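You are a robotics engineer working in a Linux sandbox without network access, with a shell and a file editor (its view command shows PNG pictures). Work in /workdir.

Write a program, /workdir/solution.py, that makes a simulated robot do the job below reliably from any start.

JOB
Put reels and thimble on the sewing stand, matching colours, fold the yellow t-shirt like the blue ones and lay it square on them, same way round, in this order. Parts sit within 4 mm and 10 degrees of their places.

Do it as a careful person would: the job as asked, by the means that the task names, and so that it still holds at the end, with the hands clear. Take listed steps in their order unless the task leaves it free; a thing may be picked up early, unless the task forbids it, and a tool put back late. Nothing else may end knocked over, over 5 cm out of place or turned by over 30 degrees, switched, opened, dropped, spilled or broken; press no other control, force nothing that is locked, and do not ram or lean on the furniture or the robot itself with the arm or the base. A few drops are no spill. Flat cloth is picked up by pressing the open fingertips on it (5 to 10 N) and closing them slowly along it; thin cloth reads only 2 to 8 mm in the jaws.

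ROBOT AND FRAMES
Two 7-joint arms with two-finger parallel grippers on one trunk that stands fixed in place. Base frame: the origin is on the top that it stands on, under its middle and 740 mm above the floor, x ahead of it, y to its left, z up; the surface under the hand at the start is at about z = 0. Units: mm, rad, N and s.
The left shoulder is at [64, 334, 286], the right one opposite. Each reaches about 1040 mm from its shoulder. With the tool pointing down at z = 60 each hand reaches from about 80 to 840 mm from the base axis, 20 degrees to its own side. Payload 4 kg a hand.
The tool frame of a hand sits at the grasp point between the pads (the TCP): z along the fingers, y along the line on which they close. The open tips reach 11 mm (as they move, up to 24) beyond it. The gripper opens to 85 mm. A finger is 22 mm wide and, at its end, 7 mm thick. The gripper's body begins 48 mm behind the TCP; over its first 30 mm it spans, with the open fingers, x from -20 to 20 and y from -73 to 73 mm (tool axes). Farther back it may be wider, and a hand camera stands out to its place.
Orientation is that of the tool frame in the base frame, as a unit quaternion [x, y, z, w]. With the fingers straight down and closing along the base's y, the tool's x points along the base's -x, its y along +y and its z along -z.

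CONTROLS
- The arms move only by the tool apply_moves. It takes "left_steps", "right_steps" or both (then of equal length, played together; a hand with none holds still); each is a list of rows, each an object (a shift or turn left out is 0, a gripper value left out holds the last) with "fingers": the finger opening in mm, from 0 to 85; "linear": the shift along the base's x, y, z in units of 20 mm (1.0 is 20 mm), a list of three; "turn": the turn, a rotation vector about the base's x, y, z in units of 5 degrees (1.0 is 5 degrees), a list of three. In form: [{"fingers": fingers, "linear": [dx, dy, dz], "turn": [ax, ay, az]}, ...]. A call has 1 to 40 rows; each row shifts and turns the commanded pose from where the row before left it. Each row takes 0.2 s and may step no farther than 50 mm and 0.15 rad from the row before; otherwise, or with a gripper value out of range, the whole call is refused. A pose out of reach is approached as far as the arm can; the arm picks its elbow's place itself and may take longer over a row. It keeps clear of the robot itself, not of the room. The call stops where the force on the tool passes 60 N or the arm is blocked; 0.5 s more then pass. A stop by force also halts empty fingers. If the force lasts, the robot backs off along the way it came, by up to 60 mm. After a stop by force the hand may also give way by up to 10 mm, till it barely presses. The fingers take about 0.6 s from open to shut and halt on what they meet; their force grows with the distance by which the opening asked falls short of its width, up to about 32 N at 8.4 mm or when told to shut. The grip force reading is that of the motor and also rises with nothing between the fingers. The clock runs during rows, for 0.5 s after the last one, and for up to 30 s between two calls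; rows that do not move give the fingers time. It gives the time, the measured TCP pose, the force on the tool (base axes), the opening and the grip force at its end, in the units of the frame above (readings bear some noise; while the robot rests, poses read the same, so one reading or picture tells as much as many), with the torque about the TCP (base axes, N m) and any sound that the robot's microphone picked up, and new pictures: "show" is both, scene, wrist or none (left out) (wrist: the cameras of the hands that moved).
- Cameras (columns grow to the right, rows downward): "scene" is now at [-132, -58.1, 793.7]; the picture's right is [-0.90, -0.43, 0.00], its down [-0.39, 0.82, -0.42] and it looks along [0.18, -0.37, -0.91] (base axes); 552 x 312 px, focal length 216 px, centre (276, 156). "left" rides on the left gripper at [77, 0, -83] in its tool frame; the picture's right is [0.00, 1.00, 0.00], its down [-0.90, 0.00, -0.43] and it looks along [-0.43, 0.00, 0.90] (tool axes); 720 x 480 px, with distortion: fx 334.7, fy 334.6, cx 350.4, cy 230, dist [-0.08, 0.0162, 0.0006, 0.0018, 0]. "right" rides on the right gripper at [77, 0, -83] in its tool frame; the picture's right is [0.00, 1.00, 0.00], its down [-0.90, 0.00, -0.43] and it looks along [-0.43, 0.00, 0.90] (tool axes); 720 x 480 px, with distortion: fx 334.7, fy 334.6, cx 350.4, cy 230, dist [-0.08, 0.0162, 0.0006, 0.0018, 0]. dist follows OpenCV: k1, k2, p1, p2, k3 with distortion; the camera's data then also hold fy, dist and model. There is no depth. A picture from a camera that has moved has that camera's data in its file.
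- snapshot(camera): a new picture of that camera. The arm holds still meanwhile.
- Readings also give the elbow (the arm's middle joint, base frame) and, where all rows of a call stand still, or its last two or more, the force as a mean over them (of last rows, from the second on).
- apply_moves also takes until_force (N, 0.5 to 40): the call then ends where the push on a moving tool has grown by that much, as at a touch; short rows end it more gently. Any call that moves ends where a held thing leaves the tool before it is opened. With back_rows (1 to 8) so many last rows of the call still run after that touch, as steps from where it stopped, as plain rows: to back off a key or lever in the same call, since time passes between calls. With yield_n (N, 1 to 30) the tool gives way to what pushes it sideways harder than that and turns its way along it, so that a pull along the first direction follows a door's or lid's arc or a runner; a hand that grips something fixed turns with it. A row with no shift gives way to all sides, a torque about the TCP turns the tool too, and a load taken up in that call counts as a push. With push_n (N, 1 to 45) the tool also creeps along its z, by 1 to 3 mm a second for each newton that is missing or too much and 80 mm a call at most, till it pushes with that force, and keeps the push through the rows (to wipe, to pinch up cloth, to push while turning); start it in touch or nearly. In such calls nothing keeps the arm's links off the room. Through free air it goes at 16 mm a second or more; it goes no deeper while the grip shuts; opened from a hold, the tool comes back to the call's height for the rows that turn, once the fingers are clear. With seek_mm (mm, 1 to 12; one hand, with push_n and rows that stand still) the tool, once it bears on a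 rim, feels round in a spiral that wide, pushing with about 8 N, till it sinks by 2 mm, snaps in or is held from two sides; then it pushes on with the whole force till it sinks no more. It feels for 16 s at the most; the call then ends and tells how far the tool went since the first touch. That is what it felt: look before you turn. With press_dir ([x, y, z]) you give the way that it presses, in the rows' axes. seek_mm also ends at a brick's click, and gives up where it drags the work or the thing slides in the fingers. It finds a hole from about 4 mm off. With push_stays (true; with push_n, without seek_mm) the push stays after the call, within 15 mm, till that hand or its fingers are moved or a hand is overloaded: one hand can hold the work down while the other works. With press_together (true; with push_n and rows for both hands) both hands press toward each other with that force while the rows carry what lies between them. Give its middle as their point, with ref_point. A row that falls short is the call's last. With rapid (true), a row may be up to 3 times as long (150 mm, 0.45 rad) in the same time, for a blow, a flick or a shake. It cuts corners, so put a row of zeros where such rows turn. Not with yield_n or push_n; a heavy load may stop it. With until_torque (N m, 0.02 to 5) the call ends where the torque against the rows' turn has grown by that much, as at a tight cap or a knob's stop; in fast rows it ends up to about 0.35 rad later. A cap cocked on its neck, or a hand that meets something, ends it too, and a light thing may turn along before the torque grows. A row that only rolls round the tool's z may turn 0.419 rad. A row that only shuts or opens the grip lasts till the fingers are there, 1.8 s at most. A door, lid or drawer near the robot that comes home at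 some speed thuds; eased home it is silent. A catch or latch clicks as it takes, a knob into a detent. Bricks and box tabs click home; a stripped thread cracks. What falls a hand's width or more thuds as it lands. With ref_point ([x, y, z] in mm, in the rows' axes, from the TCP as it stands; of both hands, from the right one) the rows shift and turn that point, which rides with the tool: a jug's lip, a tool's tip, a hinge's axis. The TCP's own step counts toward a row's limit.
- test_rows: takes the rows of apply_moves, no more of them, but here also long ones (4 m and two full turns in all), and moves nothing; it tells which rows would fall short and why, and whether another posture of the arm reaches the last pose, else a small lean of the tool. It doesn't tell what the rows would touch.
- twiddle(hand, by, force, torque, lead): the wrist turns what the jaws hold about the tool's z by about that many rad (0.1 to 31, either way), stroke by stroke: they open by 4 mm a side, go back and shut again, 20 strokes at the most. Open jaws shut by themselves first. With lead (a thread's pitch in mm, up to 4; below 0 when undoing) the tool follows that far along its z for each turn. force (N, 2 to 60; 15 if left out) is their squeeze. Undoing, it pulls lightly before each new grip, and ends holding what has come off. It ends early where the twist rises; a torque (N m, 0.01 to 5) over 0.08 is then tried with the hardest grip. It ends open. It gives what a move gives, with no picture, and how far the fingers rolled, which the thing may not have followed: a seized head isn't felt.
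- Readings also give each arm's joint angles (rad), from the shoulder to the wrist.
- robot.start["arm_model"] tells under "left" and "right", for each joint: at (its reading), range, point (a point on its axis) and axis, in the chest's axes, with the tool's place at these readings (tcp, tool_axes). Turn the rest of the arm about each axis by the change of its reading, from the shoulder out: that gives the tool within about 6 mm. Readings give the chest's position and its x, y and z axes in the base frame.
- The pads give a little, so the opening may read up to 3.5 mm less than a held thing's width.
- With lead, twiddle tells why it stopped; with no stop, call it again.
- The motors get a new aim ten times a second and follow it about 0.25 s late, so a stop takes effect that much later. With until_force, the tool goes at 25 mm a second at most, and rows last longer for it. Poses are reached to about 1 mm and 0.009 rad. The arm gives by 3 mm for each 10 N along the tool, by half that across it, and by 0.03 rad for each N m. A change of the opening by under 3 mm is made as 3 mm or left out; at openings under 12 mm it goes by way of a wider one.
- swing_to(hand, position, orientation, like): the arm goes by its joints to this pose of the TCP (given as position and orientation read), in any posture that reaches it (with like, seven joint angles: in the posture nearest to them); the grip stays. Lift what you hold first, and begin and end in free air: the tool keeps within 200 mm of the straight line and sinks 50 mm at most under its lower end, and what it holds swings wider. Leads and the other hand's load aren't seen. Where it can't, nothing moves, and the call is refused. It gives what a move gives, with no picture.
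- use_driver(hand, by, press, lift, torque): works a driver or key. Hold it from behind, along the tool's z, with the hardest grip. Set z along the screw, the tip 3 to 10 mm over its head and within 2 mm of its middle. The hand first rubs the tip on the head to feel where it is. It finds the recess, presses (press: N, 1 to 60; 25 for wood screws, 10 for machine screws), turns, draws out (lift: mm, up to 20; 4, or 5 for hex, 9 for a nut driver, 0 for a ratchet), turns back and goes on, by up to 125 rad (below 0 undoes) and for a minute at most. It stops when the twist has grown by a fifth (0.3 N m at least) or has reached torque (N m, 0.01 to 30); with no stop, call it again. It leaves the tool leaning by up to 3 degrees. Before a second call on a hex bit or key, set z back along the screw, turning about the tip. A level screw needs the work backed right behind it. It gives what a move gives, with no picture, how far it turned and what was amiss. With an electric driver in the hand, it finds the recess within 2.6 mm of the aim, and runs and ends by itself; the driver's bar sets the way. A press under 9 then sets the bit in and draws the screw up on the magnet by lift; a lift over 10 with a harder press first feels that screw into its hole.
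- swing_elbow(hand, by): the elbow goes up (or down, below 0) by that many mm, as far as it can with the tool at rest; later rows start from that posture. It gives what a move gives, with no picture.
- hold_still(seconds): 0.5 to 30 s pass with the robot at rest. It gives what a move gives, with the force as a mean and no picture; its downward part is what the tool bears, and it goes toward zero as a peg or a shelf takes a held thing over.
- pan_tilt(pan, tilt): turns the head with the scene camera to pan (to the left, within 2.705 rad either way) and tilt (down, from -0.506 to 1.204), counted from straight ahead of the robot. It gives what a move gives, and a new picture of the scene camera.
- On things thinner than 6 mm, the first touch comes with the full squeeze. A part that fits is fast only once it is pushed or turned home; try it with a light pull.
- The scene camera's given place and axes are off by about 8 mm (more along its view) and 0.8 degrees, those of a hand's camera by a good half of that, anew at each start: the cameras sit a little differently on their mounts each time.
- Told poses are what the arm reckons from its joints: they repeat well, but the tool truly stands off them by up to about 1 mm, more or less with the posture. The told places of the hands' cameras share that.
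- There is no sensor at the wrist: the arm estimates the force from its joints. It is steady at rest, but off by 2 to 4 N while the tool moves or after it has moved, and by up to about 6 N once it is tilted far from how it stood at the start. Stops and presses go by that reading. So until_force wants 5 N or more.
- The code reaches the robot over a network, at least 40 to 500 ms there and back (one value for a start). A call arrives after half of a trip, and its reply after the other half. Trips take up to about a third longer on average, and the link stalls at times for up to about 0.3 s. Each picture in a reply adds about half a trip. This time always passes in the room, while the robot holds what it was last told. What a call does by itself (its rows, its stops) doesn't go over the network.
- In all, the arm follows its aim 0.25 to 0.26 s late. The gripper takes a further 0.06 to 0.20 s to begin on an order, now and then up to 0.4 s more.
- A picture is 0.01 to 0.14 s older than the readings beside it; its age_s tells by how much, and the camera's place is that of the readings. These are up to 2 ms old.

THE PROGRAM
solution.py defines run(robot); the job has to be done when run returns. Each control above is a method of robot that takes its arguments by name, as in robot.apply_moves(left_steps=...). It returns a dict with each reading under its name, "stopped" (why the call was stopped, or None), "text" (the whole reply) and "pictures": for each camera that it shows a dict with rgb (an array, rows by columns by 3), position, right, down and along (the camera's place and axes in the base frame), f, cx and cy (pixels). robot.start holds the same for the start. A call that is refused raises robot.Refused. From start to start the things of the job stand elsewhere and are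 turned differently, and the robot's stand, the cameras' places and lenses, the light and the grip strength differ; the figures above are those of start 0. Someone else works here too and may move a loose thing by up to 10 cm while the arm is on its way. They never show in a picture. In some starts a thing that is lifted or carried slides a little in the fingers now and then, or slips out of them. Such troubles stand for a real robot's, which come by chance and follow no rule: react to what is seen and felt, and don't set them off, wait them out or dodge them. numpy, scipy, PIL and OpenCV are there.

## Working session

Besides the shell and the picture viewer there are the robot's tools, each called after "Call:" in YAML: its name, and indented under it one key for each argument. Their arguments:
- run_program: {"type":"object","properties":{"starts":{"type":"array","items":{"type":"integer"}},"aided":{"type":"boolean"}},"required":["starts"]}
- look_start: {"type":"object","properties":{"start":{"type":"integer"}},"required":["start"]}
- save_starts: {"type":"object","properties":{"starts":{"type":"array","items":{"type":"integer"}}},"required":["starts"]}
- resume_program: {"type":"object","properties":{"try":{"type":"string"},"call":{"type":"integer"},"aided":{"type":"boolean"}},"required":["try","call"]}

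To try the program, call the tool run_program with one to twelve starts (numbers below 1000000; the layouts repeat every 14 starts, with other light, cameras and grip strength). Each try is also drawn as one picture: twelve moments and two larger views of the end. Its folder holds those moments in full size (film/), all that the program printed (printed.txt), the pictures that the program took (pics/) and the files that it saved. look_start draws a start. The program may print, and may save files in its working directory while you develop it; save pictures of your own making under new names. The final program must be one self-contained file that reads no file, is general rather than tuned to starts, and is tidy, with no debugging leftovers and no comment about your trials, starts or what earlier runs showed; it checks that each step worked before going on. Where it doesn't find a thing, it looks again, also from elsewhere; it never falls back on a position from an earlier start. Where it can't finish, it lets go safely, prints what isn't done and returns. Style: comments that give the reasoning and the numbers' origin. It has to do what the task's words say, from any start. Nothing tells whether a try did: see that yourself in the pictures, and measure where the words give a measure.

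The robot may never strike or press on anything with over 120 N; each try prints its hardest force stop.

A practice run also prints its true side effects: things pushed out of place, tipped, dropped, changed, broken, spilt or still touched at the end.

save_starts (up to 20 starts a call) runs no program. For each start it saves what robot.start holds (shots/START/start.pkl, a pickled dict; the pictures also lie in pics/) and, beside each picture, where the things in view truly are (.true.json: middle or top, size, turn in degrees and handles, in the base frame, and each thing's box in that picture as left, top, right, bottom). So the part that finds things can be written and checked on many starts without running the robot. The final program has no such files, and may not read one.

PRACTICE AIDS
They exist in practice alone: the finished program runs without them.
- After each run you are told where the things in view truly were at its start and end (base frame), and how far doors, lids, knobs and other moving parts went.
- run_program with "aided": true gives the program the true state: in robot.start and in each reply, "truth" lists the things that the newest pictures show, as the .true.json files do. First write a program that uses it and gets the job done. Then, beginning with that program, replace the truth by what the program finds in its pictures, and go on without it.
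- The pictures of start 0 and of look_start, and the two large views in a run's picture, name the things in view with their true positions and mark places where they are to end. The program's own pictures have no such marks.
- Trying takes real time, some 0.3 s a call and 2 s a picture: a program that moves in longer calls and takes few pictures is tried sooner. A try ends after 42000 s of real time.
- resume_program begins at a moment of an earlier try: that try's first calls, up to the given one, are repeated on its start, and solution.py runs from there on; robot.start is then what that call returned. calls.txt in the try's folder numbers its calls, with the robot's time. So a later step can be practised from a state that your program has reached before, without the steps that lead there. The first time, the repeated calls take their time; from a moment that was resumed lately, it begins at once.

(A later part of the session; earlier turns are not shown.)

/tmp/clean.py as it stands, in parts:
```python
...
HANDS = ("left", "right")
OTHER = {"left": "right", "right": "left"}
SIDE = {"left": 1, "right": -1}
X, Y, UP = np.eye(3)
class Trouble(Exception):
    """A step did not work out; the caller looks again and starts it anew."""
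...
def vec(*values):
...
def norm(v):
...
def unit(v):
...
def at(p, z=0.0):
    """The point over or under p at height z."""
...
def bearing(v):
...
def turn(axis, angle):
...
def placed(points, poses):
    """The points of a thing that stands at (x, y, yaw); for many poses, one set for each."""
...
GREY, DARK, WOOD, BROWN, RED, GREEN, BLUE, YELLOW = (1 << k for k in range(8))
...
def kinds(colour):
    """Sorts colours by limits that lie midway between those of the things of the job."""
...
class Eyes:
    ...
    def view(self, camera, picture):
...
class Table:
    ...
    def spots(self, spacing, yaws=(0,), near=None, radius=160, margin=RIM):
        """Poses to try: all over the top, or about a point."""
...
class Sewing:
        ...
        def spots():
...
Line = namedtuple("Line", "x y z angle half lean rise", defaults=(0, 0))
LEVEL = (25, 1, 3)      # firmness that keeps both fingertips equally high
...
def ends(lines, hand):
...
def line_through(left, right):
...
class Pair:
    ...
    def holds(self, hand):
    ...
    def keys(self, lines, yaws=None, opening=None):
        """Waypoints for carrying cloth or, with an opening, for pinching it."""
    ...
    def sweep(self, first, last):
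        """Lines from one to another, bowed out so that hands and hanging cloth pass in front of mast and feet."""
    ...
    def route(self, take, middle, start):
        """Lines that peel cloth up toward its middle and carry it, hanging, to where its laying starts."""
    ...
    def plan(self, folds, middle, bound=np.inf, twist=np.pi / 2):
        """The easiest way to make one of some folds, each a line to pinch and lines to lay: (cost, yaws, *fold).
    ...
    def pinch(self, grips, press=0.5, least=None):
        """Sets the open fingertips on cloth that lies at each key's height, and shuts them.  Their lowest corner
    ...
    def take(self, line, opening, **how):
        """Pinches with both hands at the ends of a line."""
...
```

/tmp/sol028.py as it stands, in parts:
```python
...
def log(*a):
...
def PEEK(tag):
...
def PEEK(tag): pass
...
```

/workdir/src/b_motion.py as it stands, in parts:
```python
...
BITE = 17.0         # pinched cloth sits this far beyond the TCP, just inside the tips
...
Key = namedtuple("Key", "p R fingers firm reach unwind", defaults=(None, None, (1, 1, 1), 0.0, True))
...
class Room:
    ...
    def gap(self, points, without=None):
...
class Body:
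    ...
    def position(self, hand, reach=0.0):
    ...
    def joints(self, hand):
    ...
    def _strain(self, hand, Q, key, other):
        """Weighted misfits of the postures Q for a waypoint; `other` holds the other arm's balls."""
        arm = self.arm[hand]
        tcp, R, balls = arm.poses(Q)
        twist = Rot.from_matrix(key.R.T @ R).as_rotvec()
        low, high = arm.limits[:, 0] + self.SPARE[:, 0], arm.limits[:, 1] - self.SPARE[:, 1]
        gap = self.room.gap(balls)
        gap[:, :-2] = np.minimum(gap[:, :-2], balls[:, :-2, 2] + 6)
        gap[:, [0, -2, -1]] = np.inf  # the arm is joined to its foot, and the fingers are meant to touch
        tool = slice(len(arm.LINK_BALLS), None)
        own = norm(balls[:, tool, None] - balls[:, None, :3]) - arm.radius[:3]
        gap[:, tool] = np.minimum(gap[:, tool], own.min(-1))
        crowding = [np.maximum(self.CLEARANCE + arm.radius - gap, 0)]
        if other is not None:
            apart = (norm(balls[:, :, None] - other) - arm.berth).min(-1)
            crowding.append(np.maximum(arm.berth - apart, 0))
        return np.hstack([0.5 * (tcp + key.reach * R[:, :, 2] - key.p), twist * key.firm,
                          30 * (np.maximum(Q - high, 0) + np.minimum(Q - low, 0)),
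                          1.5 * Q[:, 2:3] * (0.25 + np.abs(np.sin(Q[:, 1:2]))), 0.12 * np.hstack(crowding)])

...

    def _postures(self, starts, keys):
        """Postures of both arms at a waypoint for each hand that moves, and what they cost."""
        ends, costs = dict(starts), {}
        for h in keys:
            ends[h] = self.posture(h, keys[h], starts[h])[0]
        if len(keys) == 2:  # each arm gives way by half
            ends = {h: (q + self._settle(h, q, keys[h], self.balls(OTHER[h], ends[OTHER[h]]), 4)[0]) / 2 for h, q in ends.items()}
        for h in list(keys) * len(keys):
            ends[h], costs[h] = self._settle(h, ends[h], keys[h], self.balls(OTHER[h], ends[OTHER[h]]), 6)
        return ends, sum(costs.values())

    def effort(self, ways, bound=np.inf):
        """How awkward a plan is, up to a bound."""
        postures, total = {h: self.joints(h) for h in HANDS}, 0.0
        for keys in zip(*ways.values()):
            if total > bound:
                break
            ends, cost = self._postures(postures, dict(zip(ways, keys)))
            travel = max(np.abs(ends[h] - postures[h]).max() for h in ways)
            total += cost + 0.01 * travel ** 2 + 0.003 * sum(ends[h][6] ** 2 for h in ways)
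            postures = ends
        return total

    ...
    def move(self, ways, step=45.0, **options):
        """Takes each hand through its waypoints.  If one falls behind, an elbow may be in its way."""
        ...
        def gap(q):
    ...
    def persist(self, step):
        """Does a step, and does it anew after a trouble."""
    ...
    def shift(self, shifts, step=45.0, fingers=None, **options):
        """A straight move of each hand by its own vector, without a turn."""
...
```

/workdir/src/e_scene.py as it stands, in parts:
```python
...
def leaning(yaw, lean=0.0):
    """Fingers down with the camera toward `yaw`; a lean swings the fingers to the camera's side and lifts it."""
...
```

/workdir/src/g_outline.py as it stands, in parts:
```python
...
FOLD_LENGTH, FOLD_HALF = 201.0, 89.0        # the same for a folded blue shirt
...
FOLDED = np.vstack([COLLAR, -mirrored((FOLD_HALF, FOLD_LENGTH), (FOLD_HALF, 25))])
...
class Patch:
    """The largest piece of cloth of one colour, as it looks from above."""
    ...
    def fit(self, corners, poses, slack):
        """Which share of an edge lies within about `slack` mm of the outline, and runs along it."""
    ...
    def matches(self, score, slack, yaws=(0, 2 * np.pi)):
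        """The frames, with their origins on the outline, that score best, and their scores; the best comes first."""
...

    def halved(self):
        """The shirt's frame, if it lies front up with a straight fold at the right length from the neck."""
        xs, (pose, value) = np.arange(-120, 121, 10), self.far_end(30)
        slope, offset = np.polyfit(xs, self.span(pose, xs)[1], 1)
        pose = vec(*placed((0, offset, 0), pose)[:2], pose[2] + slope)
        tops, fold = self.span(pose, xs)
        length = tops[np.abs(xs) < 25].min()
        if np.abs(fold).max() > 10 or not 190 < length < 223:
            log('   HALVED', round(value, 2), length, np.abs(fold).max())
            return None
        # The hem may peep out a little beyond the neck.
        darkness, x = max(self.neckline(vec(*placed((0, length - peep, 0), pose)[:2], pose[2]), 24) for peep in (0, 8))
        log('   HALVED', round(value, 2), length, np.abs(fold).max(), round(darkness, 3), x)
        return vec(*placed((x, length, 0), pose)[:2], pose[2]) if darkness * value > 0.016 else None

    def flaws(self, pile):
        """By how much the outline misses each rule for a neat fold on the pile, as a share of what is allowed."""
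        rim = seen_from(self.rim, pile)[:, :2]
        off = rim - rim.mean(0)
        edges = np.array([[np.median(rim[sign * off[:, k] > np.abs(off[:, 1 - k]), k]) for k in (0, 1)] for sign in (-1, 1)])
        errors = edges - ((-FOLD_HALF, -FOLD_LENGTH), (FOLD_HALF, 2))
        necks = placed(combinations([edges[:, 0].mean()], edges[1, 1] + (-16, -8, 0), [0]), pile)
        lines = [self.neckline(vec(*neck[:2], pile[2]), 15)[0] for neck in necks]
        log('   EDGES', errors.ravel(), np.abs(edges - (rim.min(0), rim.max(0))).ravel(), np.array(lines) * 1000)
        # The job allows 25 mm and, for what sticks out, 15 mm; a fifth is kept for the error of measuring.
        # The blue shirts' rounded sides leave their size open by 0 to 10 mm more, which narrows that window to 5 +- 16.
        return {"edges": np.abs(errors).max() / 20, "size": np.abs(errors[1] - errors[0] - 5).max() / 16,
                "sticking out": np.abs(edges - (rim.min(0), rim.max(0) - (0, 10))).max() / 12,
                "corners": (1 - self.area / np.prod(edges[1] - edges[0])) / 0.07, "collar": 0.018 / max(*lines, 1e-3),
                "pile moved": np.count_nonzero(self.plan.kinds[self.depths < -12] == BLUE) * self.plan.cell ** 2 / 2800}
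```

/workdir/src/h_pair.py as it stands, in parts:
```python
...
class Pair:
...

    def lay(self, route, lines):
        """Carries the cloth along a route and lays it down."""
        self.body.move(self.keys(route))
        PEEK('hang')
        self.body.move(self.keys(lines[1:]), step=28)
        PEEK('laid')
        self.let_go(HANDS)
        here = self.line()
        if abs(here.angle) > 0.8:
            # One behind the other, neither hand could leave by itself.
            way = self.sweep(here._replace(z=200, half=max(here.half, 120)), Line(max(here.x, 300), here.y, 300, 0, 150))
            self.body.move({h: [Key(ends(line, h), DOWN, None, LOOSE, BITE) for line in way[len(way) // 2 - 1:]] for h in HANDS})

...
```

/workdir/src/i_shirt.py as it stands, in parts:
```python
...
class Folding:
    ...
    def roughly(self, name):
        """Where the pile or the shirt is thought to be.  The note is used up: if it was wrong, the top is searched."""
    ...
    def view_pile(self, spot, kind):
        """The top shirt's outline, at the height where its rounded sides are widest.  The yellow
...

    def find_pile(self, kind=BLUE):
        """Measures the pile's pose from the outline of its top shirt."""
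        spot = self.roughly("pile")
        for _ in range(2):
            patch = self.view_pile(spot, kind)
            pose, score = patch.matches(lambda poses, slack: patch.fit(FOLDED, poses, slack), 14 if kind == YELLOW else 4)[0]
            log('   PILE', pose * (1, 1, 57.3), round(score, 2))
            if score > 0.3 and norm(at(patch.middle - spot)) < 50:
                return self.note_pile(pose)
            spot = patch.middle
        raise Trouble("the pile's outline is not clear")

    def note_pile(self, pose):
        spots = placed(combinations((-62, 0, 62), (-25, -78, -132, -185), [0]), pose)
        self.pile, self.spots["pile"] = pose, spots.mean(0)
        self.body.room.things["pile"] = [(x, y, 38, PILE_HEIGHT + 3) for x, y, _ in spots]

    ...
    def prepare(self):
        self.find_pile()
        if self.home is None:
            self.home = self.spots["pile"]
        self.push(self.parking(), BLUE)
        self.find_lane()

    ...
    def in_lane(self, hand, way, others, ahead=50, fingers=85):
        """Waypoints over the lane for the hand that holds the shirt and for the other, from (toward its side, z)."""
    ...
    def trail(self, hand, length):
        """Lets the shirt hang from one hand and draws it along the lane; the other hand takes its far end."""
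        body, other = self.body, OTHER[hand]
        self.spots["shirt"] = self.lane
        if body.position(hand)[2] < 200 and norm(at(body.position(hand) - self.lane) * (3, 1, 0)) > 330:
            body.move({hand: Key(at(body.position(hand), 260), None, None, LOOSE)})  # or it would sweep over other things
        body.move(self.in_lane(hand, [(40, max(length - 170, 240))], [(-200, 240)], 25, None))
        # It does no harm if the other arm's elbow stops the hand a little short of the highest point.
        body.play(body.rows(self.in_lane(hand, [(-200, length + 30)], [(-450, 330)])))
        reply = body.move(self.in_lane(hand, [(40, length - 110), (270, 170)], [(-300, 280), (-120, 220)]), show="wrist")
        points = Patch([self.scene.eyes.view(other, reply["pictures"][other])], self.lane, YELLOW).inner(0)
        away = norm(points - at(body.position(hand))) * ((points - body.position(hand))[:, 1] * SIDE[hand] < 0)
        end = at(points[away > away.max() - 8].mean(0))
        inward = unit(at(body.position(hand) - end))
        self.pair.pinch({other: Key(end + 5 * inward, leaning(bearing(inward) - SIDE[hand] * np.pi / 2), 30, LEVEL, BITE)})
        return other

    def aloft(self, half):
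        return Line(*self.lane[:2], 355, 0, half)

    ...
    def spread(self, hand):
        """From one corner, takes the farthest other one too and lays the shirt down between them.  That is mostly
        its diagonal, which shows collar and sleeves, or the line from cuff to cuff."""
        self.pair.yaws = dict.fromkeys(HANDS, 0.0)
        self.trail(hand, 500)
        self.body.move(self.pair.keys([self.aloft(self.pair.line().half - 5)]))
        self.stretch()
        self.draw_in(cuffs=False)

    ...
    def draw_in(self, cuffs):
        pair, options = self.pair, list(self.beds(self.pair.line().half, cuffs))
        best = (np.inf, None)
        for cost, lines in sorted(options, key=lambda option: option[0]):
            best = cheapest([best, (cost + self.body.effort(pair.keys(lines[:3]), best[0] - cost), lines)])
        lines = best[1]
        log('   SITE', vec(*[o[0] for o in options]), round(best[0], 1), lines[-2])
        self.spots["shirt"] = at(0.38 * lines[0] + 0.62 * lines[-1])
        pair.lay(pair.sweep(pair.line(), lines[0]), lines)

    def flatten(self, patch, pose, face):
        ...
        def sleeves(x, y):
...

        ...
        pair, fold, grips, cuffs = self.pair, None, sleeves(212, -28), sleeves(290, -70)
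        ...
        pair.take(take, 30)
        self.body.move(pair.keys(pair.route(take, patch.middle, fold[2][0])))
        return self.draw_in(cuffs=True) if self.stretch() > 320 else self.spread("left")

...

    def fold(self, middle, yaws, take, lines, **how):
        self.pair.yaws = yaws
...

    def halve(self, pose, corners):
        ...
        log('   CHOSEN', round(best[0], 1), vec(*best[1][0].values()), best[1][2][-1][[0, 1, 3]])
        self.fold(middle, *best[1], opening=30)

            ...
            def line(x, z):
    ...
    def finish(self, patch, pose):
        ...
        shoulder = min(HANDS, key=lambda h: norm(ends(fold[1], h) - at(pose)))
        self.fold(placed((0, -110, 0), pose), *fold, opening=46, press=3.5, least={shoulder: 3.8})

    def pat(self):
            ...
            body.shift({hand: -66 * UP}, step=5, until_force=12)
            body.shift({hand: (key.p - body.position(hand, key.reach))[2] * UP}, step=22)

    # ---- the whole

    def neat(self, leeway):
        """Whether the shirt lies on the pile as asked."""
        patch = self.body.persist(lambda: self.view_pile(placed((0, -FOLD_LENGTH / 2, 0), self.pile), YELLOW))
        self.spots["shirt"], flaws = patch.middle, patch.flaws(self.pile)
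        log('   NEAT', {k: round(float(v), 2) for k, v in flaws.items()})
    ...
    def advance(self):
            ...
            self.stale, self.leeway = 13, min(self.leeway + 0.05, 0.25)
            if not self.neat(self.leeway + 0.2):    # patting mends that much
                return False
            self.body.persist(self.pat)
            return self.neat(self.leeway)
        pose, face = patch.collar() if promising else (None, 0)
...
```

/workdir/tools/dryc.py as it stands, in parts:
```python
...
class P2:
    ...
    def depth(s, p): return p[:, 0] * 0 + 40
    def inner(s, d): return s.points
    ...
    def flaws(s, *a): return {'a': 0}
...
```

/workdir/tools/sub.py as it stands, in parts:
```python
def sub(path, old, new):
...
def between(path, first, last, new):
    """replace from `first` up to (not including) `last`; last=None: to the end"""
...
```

```bash
cd /workdir; cat > /tmp/e.py <<'E'
exec(open('tools/sub.py').read())
# --- the pile is found again near its known turn; only blue outside its earlier outline means that it moved
between('i_shirt', '    def find_pile(self', '    def note_pile', '''    def find_pile(self, kind=BLUE):
        """Measures the pile's pose from its outline, which it gives too.  Being nearly square, a pile that has
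        been nudged fits as well a quarter turn off, so it is looked for near its known turn."""
        spot, yaws = self.roughly("pile"), (0, 2 * np.pi) if self.pile is None else self.pile[2] + vec(-0.7, 0.7)
        for _ in range(2):
            patch = self.view_pile(spot, kind)
            pose, score = patch.matches(lambda *trial: patch.fit(FOLDED, *trial), 14 if kind == YELLOW else 4, yaws)[0]
            log('   PILE', pose * (1, 1, 57.3), round(score, 2))
            if score > 0.3 and norm(at(patch.middle - spot)) < 50:
                self.note_pile(pose)
                return patch
            spot = patch.middle
        raise Trouble("the pile's outline is not clear")

''')
sub('g_outline', '''    def flaws(self, pile):
        """By how much the outline misses each rule for a neat fold on the pile, as a share of what is allowed."""
''', '''    def flaws(self, pile, bare):
        """By how much the outline misses each rule for a neat fold on the pile, as a share of what is allowed.
        `bare` is the pile before it was covered; blue that now shows beyond both outlines has been pushed there."""
''')
sub('g_outline', '''        log('   EDGES',''', '''        pushed = (self.plan.kinds == BLUE) & (np.maximum(self.depths, bare.depth(self.plan.points)) < -12)
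        log('   EDGES',''')
sub('g_outline', '''"pile moved": np.count_nonzero(self.plan.kinds[self.depths < -12] == BLUE) * self.plan.cell ** 2 / 2800}''',
 '''"pile moved": pushed.sum() * self.plan.cell ** 2 / FOLD_LENGTH / (25 - 12)}''')
sub('i_shirt', '''    def neat(self, leeway):''', '''    def neat(self, bare, leeway):''')
sub('i_shirt', '''patch.flaws(self.pile)''', '''patch.flaws(self.pile, bare)''')
sub('i_shirt', '''            self.find_pile()
            self.finish(patch, pose)''', '''            bare = self.find_pile()
            self.finish(patch, pose)''')
sub('i_shirt', '''            if not self.neat(self.leeway + 0.2):    # patting mends that much
                return False
            self.body.persist(self.pat)
            return self.neat(self.leeway)''', '''            if not self.neat(bare, self.leeway + 0.2):    # patting mends that much
                return False
            self.body.persist(self.pat)
            return self.neat(bare, self.leeway)''')
# --- pat
sub('i_shirt', '''            body.shift({hand: (key.p - body.position(hand, key.reach))[2] * UP}, step=22)
''', '''            # The fingers spring open as they leave the cloth, which the robot may take for a loss and stop.
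            body.persist(lambda: body.shift({hand: (key.p - body.position(hand, key.reach))[2] * UP}, step=22))
''')
# --- trail
between('i_shirt', '''        reply = body.move(self.in_lane(hand, [(40, length - 110)''', '''    def aloft''', '''        way, others = [(40, length - 110), (270, 170)], [(-300, 280), (-120, 220)]
        for _ in range(4):
            reply = body.move(self.in_lane(hand, way, others), show="wrist")
            points = Patch([self.scene.eyes.view(other, reply["pictures"][other])], self.lane, YELLOW).inner(0)
            away = norm(points - at(body.position(hand))) * ((points - body.position(hand))[:, 1] * SIDE[hand] < 0)
            end = at(points[away > away.max() - 8].mean(0))
            inward = unit(at(body.position(hand) - end))
            if body.room.gap(end) > 35:     # room for the fingers, and for the lower blue shirt, which may stand out by 1 cm
                self.pair.pinch({other: Key(end + 5 * inward, leaning(bearing(inward) - SIDE[hand] * np.pi / 2), 30, LEVEL, BITE)})
                return other
            way, others = [(270, way[-1][1] + 60)], others[-1:]     # rising, the hand draws the end on
        raise Trouble("the shirt's end does not come free")

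''')
# --- carrying
between('h_pair', '''    def lay(self, route, lines):''', '''        PEEK('laid')''', '''    def carry(self, lines, step=45.0):
        if not all(self.holds(h) for h in HANDS):
            raise Trouble("the shirt has slipped out of a hand")
        self.body.move(self.keys(lines), step)

    def held_back(self, lines, hand, back):
        """The lines, with one hand set back wherever it will have to lean its fingers ahead.  A doubled edge is stiff:
        it leaves the fingers straight on for about 6 cm, and would touch down that much too far ahead."""
        postures = {h: self.body.joints(h) for h in HANDS}
        for line, *keys in zip(lines, *self.keys(lines).values()):
            postures = self.body.postures(postures, dict(zip(HANDS, keys)))[0]
            ahead = max(-self.body.arm[hand].pose(postures[hand])[1][:, 2] @ back, 0)
            yield line_through(*(ends(line, h) + (h == hand) * 60 * ahead * back for h in HANDS))._replace(half=line[4])

    def lay(self, lines):
        """Lays the hanging cloth down along some lines, and leaves it."""
        PEEK('hang')
        self.carry(lines, 28)
''')
s = open('src/b_motion.py').read().replace('_postures', 'postures'); open('src/b_motion.py', 'w').write(s)
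sub('i_shirt', '''        self.body.move(self.pair.keys([self.aloft(self.pair.line().half - 5)]))''', '''        self.pair.carry([self.aloft(self.pair.line().half - 5)])''')
sub('i_shirt', '''        pair.lay(pair.sweep(pair.line(), lines[0]), lines)''', '''        pair.carry(pair.sweep(pair.line(), lines[0]))
        pair.lay(lines[1:])''')
sub('i_shirt', '''        self.body.move(pair.keys(pair.route(take, patch.middle, fold[2][0])))''', '''        pair.carry(pair.route(take, patch.middle, fold[2][0]))''')
between('i_shirt', '''    def fold(self, middle''', '''    def halve''', '''    def lift(self, middle, yaws, take, lines, **how):
        """Pinches the shirt for a fold and brings it to the first of the fold's lines; gives the others."""
        self.pair.yaws = yaws
        self.pair.take(Line(*take), **how)
        self.spots["shirt"] = at(0.33 * lines[0] + 0.67 * lines[-1])
        self.pair.carry(self.pair.route(take, middle, lines[0]))
        return lines[1:]

''')
sub('i_shirt', '''        self.fold(middle, *best[1], opening=30)''', '''        self.pair.lay(self.lift(middle, *best[1], opening=30))''')
sub('i_shirt', '''        self.fold(placed((0, -110, 0), pose), *fold, opening=46, press=3.5, least={shoulder: 3.8})''',
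'''        lines = self.lift(placed((0, -110, 0), pose), *fold, opening=46, press=3.5, least={shoulder: 3.8})
        self.pair.lay([*self.pair.held_back(lines[:4], OTHER[shoulder], unit(at(lines[0] - lines[1]))), *lines[4:]])''')
E
python3 /tmp/e.py; grep -n "postures" src/b_motion.py | cut -c1-170; sed -i 's/\._postures/.postures/' tools/*.py; cat tools/dryc.py | cut -c1-260
```

```text
148:        """Weighted misfits of the postures Q for a waypoint; `other` holds the other arm's balls."""
198:    def postures(self, starts, keys):
211:        postures, total = {h: self.joints(h) for h in HANDS}, 0.0
215:            ends, cost = self.postures(postures, dict(zip(ways, keys)))
216:            travel = max(np.abs(ends[h] - postures[h]).max() for h in ways)
218:            postures = ends
222:        """Postures, row by row, on the straight way from the postures `starts` to a waypoint for each hand."""
223:        ends = self.postures(starts, keys)[0]
248:        postures = {h: self.joints(h) for h in HANDS}
254:            track = self._leg(postures, keys, step)
255:            for index, postures in enumerate(track):
258:                    R = self.arm[h].pose(postures[h])[1]
319:        arm, postures, depths = self.arm[hand], {h: self.joints(h) for h in HANDS}, []
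322:            for postures in self._leg(postures, {hand: key}, 45.0):
323:                balls = self.balls(hand, postures[hand])
"""dry run of the cloth moves with a made-up shirt"""
exec(open('/workdir/tools/lib.py').read()); exec(open('/workdir/tools/fake.py').read()); exec(open('/workdir/tools/wdraw.py').read())
W = pickle.load(open('/workdir/tools/worlds.pkl', 'rb')); T = []
if not os.environ.get('LOG'): log = lambda *a: None
class P2:
    def __init__(s, views, middle, kind, *a): s.points = END[0] + ring(3)
    def depth(s, p): return p[:, 0] * 0 + 40
    def inner(s, d): return s.points
    def span(s, pose, x): return [-7], [-205]
    def flaws(s, *a): return {'a': 0}
    rim = np.zeros((3, 3))
    middle = np.zeros(3)
SKIRT = -mirrored((SHIRT_HALF, 0), (SHIRT_HALF, -218), (130, -218), (SHIRT_HALF, -245), (200, -245), (200, -348)); Patch = P2; END = [0]
FULL = np.vstack([mirrored((52, 11), (150, -39), (245, -99), (205, -165)), [(160, -171, 0), (155, -209, 0), (-155, -209, 0), (-160, -171, 0)]])
for arg in sys.argv[1:]:
    s, v = map(int, arg.split(':')); w = W[s]; f = Fake(s); t0 = time.time()
    rp = f.reply; f.reply = lambda text='': dict(rp(text), pictures={} if os.environ.get('LOG') == '2' else {h: None for h in HANDS})
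    sc = Scene.__new__(Scene); b = sc.body = Body(f); sc.eyes = Eyes.__new__(Eyes); sc.eyes.view = lambda *a: None
    sc.table = tb = Table.__new__(Table); tb.edges, tb.walls, tb.middle = w['edges'], w['walls'], at(w['edges'].mean(0))
    b.room.low, b.room.high = tb.walls; b.room.things = dict(w['things']); f.room = b.room
    b.room.things['stand'] = [(*w['things']['stand'][0][:2], 72, 90)]
    sc.survey(); f.t = 0; f.bad = []
    if os.environ.get('LOG'):
        cl = b.call
        def call(c, **k):
            r = cl(c, **k); who = [x.name for x in traceback.extract_stack() if x.name not in ('call', 'play', 'move', 'shift', 'grip', 'travel', 'raise_elbow')][-1]
            print(c[:5], who, len(k.get('left_steps', k.get('right_steps', []))), round(f.t), *[f'{np.int_(b.position(h)).tolist()} {np.round(b.joints(h), 1).tolist()}'.replace(', ', ',') for h in HANDS], r['text'][6:].replace('\n', ' ')); return r
        b.call = call
    sc.cloth = {'shirt': np.mean(w['things']['shirt'], 0)}; F = Folding(sc)
    F.note_pile(w['pile'].copy()); heap = F.roughly('shirt'); im, px = draw_world(dict(w, things=b.room.things))
    def poly(P, c): cv2.polylines(im, [np.int32([px(p) for p in P])], True, c)
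    LAY = []; lay = F.pair.lay; F.pair.lay = lambda r, L: (LAY.append(L), lay(r, L))
    tr = F.trail
    def trail(hand, length): END[0] = F.lane - SIDE[hand] * (20 if length < 400 else 220) * Y; return tr(hand, length)
    F.trail = trail
    def stretch():
        b.move(F.pair.keys([F.aloft(272 if not LAY else 205)])); return 500
    F.stretch = stretch
    def stage(n):
        print(' ', n, round(f.t), *f.bad, end=';'); f.bad = []
    print(arg, end='')
    try:
        sc.look_at(at(placed((0, -103, 0), F.pile), 42), 0, 400, aims=(.2, .2)); F.find_pile = lambda *a: F.note_pile(F.pile); F.prepare(); stage('out'); sc.overlook(heap); poly([F.lane + 230 * Y, F.lane - 230 * Y], (0, 0, 0)); END[0] = heap
        h = F.grab(P2(0, 0, 0)); stage('grab'); F.spread(h); stage('spread')
        L = LAY[-1]; u = unit(at(L[-1] - L[0])); sd = (1, -1)[v % 2]; vv = np.cross(UP, u) * sd; m = at(L[-1]); cut = 0.8 * (L[-2][2] - 25)
        poly([m + 255 * vv, m - 255 * vv, m - 110 * vv - (280 - cut) * u, m + 90 * vv - (220 - cut) * u], (255, 255, 0))
        neck = m + 95 * vv - (205 - cut) * u; pose = vec(*neck[:2], bearing(-0.79 * u + 0.61 * vv) - np.pi / 2); p = P2(0, 0, 0); p.middle = m - 120 * u
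        p.on_sleeve = lambda pose, aim, free: placed((np.sign(aim[0]) * 180, -62, 0), pose); n = len(LAY)
        sc.overlook(F.spots['shirt']); F.flatten(p, pose, 1 if np.sin(pose[2]) > 0 else -1); stage('flatten'); poly(placed(FULL, pose), (0, 255, 255))
        L = LAY[-1]; u = unit(at(L[-1] - L[0])); pose = vec(*(at(L[-1]) - (348 - 0.8 * (L[-2][2] - 25)) * u)[:2], bearing(u) - np.pi / 2); poly(placed(SKIRT, pose), (0, 128, 255))
        sc.overlook(F.spots['shirt']); F.halve(pose, np.array([(-138, 0, 0), (138, 0, 0)], float)); stage('halve')
        L = LAY[-1]; u = unit(at(L[0] - L[-1])); pose = vec(*(at(L[-1]) + 201 * u)[:2], bearing(u) - np.pi / 2); poly(placed(FULL, pose), (255, 0, 255))
        sc.overlook(F.spots['shirt']); F.neat(0); F.finish(p, pose); stage("finish"); F.neat(0); F.pat(); stage("pat"); F.neat(0); F.push(F.home, YELLOW); stage('out'); L = LAY[-1]
        for h, c in zip(HANDS, ((255, 0, 0), (0, 255, 0))): cv2.circle(im, px(ends(L[-1], h)), 4, c, -1)
    except Trouble as e: stage('TROUBLE ' + str(e))
    print(' cpu', round(time.time() - t0)); T.append(text(im[:, 60:], arg))
grid(T, 5 if len(T) != 12 else 4)
```

```bash
cd /workdir; ls; ls src tools exp; wc -l src/*; cat tools/final.sh tools/mk.sh; cat /tmp/dry2.sh
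```

```text
__pycache__
exp
old
pics
runs
shots
solution.py
src
start0
tools
exp:
c1.py
c2.py
c3.py
c4.py
c5.py
c6.py
c7.py
c8.py
common.py
e1.py
e2.py
e3.py
e4.py
e5.py
e6.py
e7.py
e8.py
g1.py
olddev.py
r1.py
r2.py
s1.py

src:
a_base.py
b_motion.py
c_camera.py
d_find.py
e_scene.py
f_parts.py
g_outline.py
h_pair.py
i_shirt.py
y_run.py
z_dev.py

tools:
at.sh
before.py
bias.py
cmatch.py
collars.py
crop.py
cset.py
dry.py
dryc.py
drys.py
ends.py
fake.py
final.sh
flaps.py
flaps2.py
halved.py
hems.py
lib.py
mfix.py
mk.sh
mont.py
moved.py
ortho.py
pairs.py
pcache.py
peek.py
pinches.py
plib.py
ptest.py
seq.py
speed.py
spreads.py
st.sh
sub.py
tr.py
trails.py
troubles.py
wdraw.py
world.py
worlds.pkl
   118 src/a_base.py
   396 src/b_motion.py
   235 src/c_camera.py
   288 src/d_find.py
   120 src/e_scene.py
   271 src/f_parts.py
   169 src/g_outline.py
   194 src/h_pair.py
   410 src/i_shirt.py
    24 src/y_run.py
    53 src/z_dev.py
  2278 total
#!/bin/bash
cd /workdir; cat src/[a-y]_*.py | grep -vE "^\s*(log|PEEK)\(" > ${1:-solution.py}; python3 -m py_compile ${1:-solution.py} && echo built; grep -nE "\blog\(|PEEK|PRM|truth" ${1:-solution.py} | grep -v np.log; wc ${1:-solution.py}
#!/bin/bash
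# mk.sh exp files... : development build
cd /workdir; cat src/[a-y]_*.py src/z_dev.py "$@" > solution.py; python3 -m py_compile solution.py && echo built
cd /workdir; a=("$@"); n=$(( (${#a[@]} + 1) / 2 ))
(LOG=1 python3 tools/dryc.py "${a[@]:0:n}" > /tmp/d1.txt 2>&1; cp pics/m.png /tmp/d1.png) & 
(sed 's#^grid(T, \(.*\))$#grid(T, 5, "/tmp/d2.png")#' tools/dryc.py > /tmp/dryc2.py; LOG=1 python3 /tmp/dryc2.py "${a[@]:n}" > /tmp/d2.txt 2>&1); wait
cat /tmp/d1.txt /tmp/d2.txt | python3 -c "
import sys,re
for l in sys.stdin:
    m = re.match(r'(\d+:\d)', l)
    if m: print('\n'+m.group(1), end=' ')
    if 'CHOSEN' in l: print('C'+l.split('CHOSEN')[1].strip(), end=' ')
    if 'SITE' in l: print('S'+l.split(']',1)[1].split('0.    0. ]')[0].replace('  ',' ').strip(), end=' ')
    m = re.match(r'\s+((grab|spread|flatten|out|halve|finish|pat|TROUBLE)[^;]*);', l)
    if m: print('|', m.group(1), end=' ')
    if 'Error' in l: print(l)
"
```

```bash
cd /workdir; cat tools/dryc.py; echo ------; cat exp/c8.py
```

```text
"""dry run of the cloth moves with a made-up shirt"""
exec(open('/workdir/tools/lib.py').read()); exec(open('/workdir/tools/fake.py').read()); exec(open('/workdir/tools/wdraw.py').read())
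W = pickle.load(open('/workdir/tools/worlds.pkl', 'rb')); T = []
if not os.environ.get('LOG'): log = lambda *a: None
class P2:
    def __init__(s, views, middle, kind, *a): s.points = END[0] + ring(3)
    def depth(s, p): return p[:, 0] * 0 + 40
    def inner(s, d): return s.points
    def span(s, pose, x): return [-7], [-205]
    def flaws(s, *a): return {'a': 0}
    rim = np.zeros((3, 3))
    middle = np.zeros(3)
SKIRT = -mirrored((SHIRT_HALF, 0), (SHIRT_HALF, -218), (130, -218), (SHIRT_HALF, -245), (200, -245), (200, -348)); Patch = P2; END = [0]
FULL = np.vstack([mirrored((52, 11), (150, -39), (245, -99), (205, -165)), [(160, -171, 0), (155, -209, 0), (-155, -209, 0), (-160, -171, 0)]])
for arg in sys.argv[1:]:
    s, v = map(int, arg.split(':')); w = W[s]; f = Fake(s); t0 = time.time()
    rp = f.reply; f.reply = lambda text='': dict(rp(text), pictures={} if os.environ.get('LOG') == '2' else {h: None for h in HANDS})
    sc = Scene.__new__(Scene); b = sc.body = Body(f); sc.eyes = Eyes.__new__(Eyes); sc.eyes.view = lambda *a: None
    sc.table = tb = Table.__new__(Table); tb.edges, tb.walls, tb.middle = w['edges'], w['walls'], at(w['edges'].mean(0))
    b.room.low, b.room.high = tb.walls; b.room.things = dict(w['things']); f.room = b.room
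    b.room.things['stand'] = [(*w['things']['stand'][0][:2], 72, 90)]
    sc.survey(); f.t = 0; f.bad = []
    if os.environ.get('LOG'):
        cl = b.call
        def call(c, **k):
            r = cl(c, **k); who = [x.name for x in traceback.extract_stack() if x.name not in ('call', 'play', 'move', 'shift', 'grip', 'travel', 'raise_elbow')][-1]
            print(c[:5], who, len(k.get('left_steps', k.get('right_steps', []))), round(f.t), *[f'{np.int_(b.position(h)).tolist()} {np.round(b.joints(h), 1).tolist()}'.replace(', ', ',') for h in HANDS], r['text'][6:].replace('\n', ' ')); return r
        b.call = call
    sc.cloth = {'shirt': np.mean(w['things']['shirt'], 0)}; F = Folding(sc)
    F.note_pile(w['pile'].copy()); heap = F.roughly('shirt'); im, px = draw_world(dict(w, things=b.room.things))
    def poly(P, c): cv2.polylines(im, [np.int32([px(p) for p in P])], True, c)
    LAY = []; lay = F.pair.lay; F.pair.lay = lambda r, L: (LAY.append(L), lay(r, L))
    tr = F.trail
    def trail(hand, length): END[0] = F.lane - SIDE[hand] * (20 if length < 400 else 220) * Y; return tr(hand, length)
    F.trail = trail
    def stretch():
        b.move(F.pair.keys([F.aloft(272 if not LAY else 205)])); return 500
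    F.stretch = stretch
    def stage(n):
        print(' ', n, round(f.t), *f.bad, end=';'); f.bad = []
    print(arg, end='')
    try:
        sc.look_at(at(placed((0, -103, 0), F.pile), 42), 0, 400, aims=(.2, .2)); F.find_pile = lambda *a: F.note_pile(F.pile); F.prepare(); stage('out'); sc.overlook(heap); poly([F.lane + 230 * Y, F.lane - 230 * Y], (0, 0, 0)); END[0] = heap
        h = F.grab(P2(0, 0, 0)); stage('grab'); F.spread(h); stage('spread')
        L = LAY[-1]; u = unit(at(L[-1] - L[0])); sd = (1, -1)[v % 2]; vv = np.cross(UP, u) * sd; m = at(L[-1]); cut = 0.8 * (L[-2][2] - 25)
        poly([m + 255 * vv, m - 255 * vv, m - 110 * vv - (280 - cut) * u, m + 90 * vv - (220 - cut) * u], (255, 255, 0))
        neck = m + 95 * vv - (205 - cut) * u; pose = vec(*neck[:2], bearing(-0.79 * u + 0.61 * vv) - np.pi / 2); p = P2(0, 0, 0); p.middle = m - 120 * u
        p.on_sleeve = lambda pose, aim, free: placed((np.sign(aim[0]) * 180, -62, 0), pose); n = len(LAY)
        sc.overlook(F.spots['shirt']); F.flatten(p, pose, 1 if np.sin(pose[2]) > 0 else -1); stage('flatten'); poly(placed(FULL, pose), (0, 255, 255))
        L = LAY[-1]; u = unit(at(L[-1] - L[0])); pose = vec(*(at(L[-1]) - (348 - 0.8 * (L[-2][2] - 25)) * u)[:2], bearing(u) - np.pi / 2); poly(placed(SKIRT, pose), (0, 128, 255))
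        sc.overlook(F.spots['shirt']); F.halve(pose, np.array([(-138, 0, 0), (138, 0, 0)], float)); stage('halve')
        L = LAY[-1]; u = unit(at(L[0] - L[-1])); pose = vec(*(at(L[-1]) + 201 * u)[:2], bearing(u) - np.pi / 2); poly(placed(FULL, pose), (255, 0, 255))
        sc.overlook(F.spots['shirt']); F.neat(0); F.finish(p, pose); stage("finish"); F.neat(0); F.pat(); stage("pat"); F.neat(0); F.push(F.home, YELLOW); stage('out'); L = LAY[-1]
        for h, c in zip(HANDS, ((255, 0, 0), (0, 255, 0))): cv2.circle(im, px(ends(L[-1], h)), 4, c, -1)
    except Trouble as e: stage('TROUBLE ' + str(e))
    print(' cpu', round(time.time() - t0)); T.append(text(im[:, 60:], arg))
grid(T, 5 if len(T) != 12 else 4)
------

_run = run
def PEEK(tag): pass
def run(robot):
    LIMIT[0] = SECONDS; last = ['heap']; out = []
    def wrap_(cls, name):
        def deco(g): f = getattr(cls, name); setattr(cls, name, lambda *a, **kw: g(f, *a, **kw))
        return deco
    @wrap_(Eyes, '__init__')
    def _(f, s, *a): globals()['EYES'] = s; f(s, *a)
    @wrap_(Sewing, 'run')
    def _(f, s, **kw): r = f(s, **kw); out.append(r); return r
    for name in ('grab', 'spread', 'flatten', 'halve', 'finish', 'push', 'pat'):
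        @wrap_(Folding, name)
        def _(f, *a, name=name, **kw):
            log('   STAGE', name, round(time.time() - T0)); last[0] = name; out.append(name[:2] + str(round((time.time() - T0) / 60)))
            try: return f(*a, **kw)
            except Trouble as e: last[0] = 'after'; out.append('!' + str(e)[:40]); raise
    @wrap_(Folding, 'look')
    def _(f, s):
        SPY.tag = last[0]; SPY.extra['brink'] = s.brink
        try: return f(s)
        finally: SPY.tag = ''
    @wrap_(Folding, 'neat')
    def _(f, s, leeway):
        SPY.tag = 'end'; SPY.extra['pile'] = s.pile.tolist(); r = f(s, leeway); out.append('NEAT' if r else 'untidy'); SPY.tag = ''; return r
    try: _run(Spy(robot))
    except TimeUp: out.append('TimeUp')
    except Exception: out.append(traceback.format_exc()[-500:])
    finally: print(round(SPY.t), round(time.time() - T0), *out)
SECONDS = 15000
```

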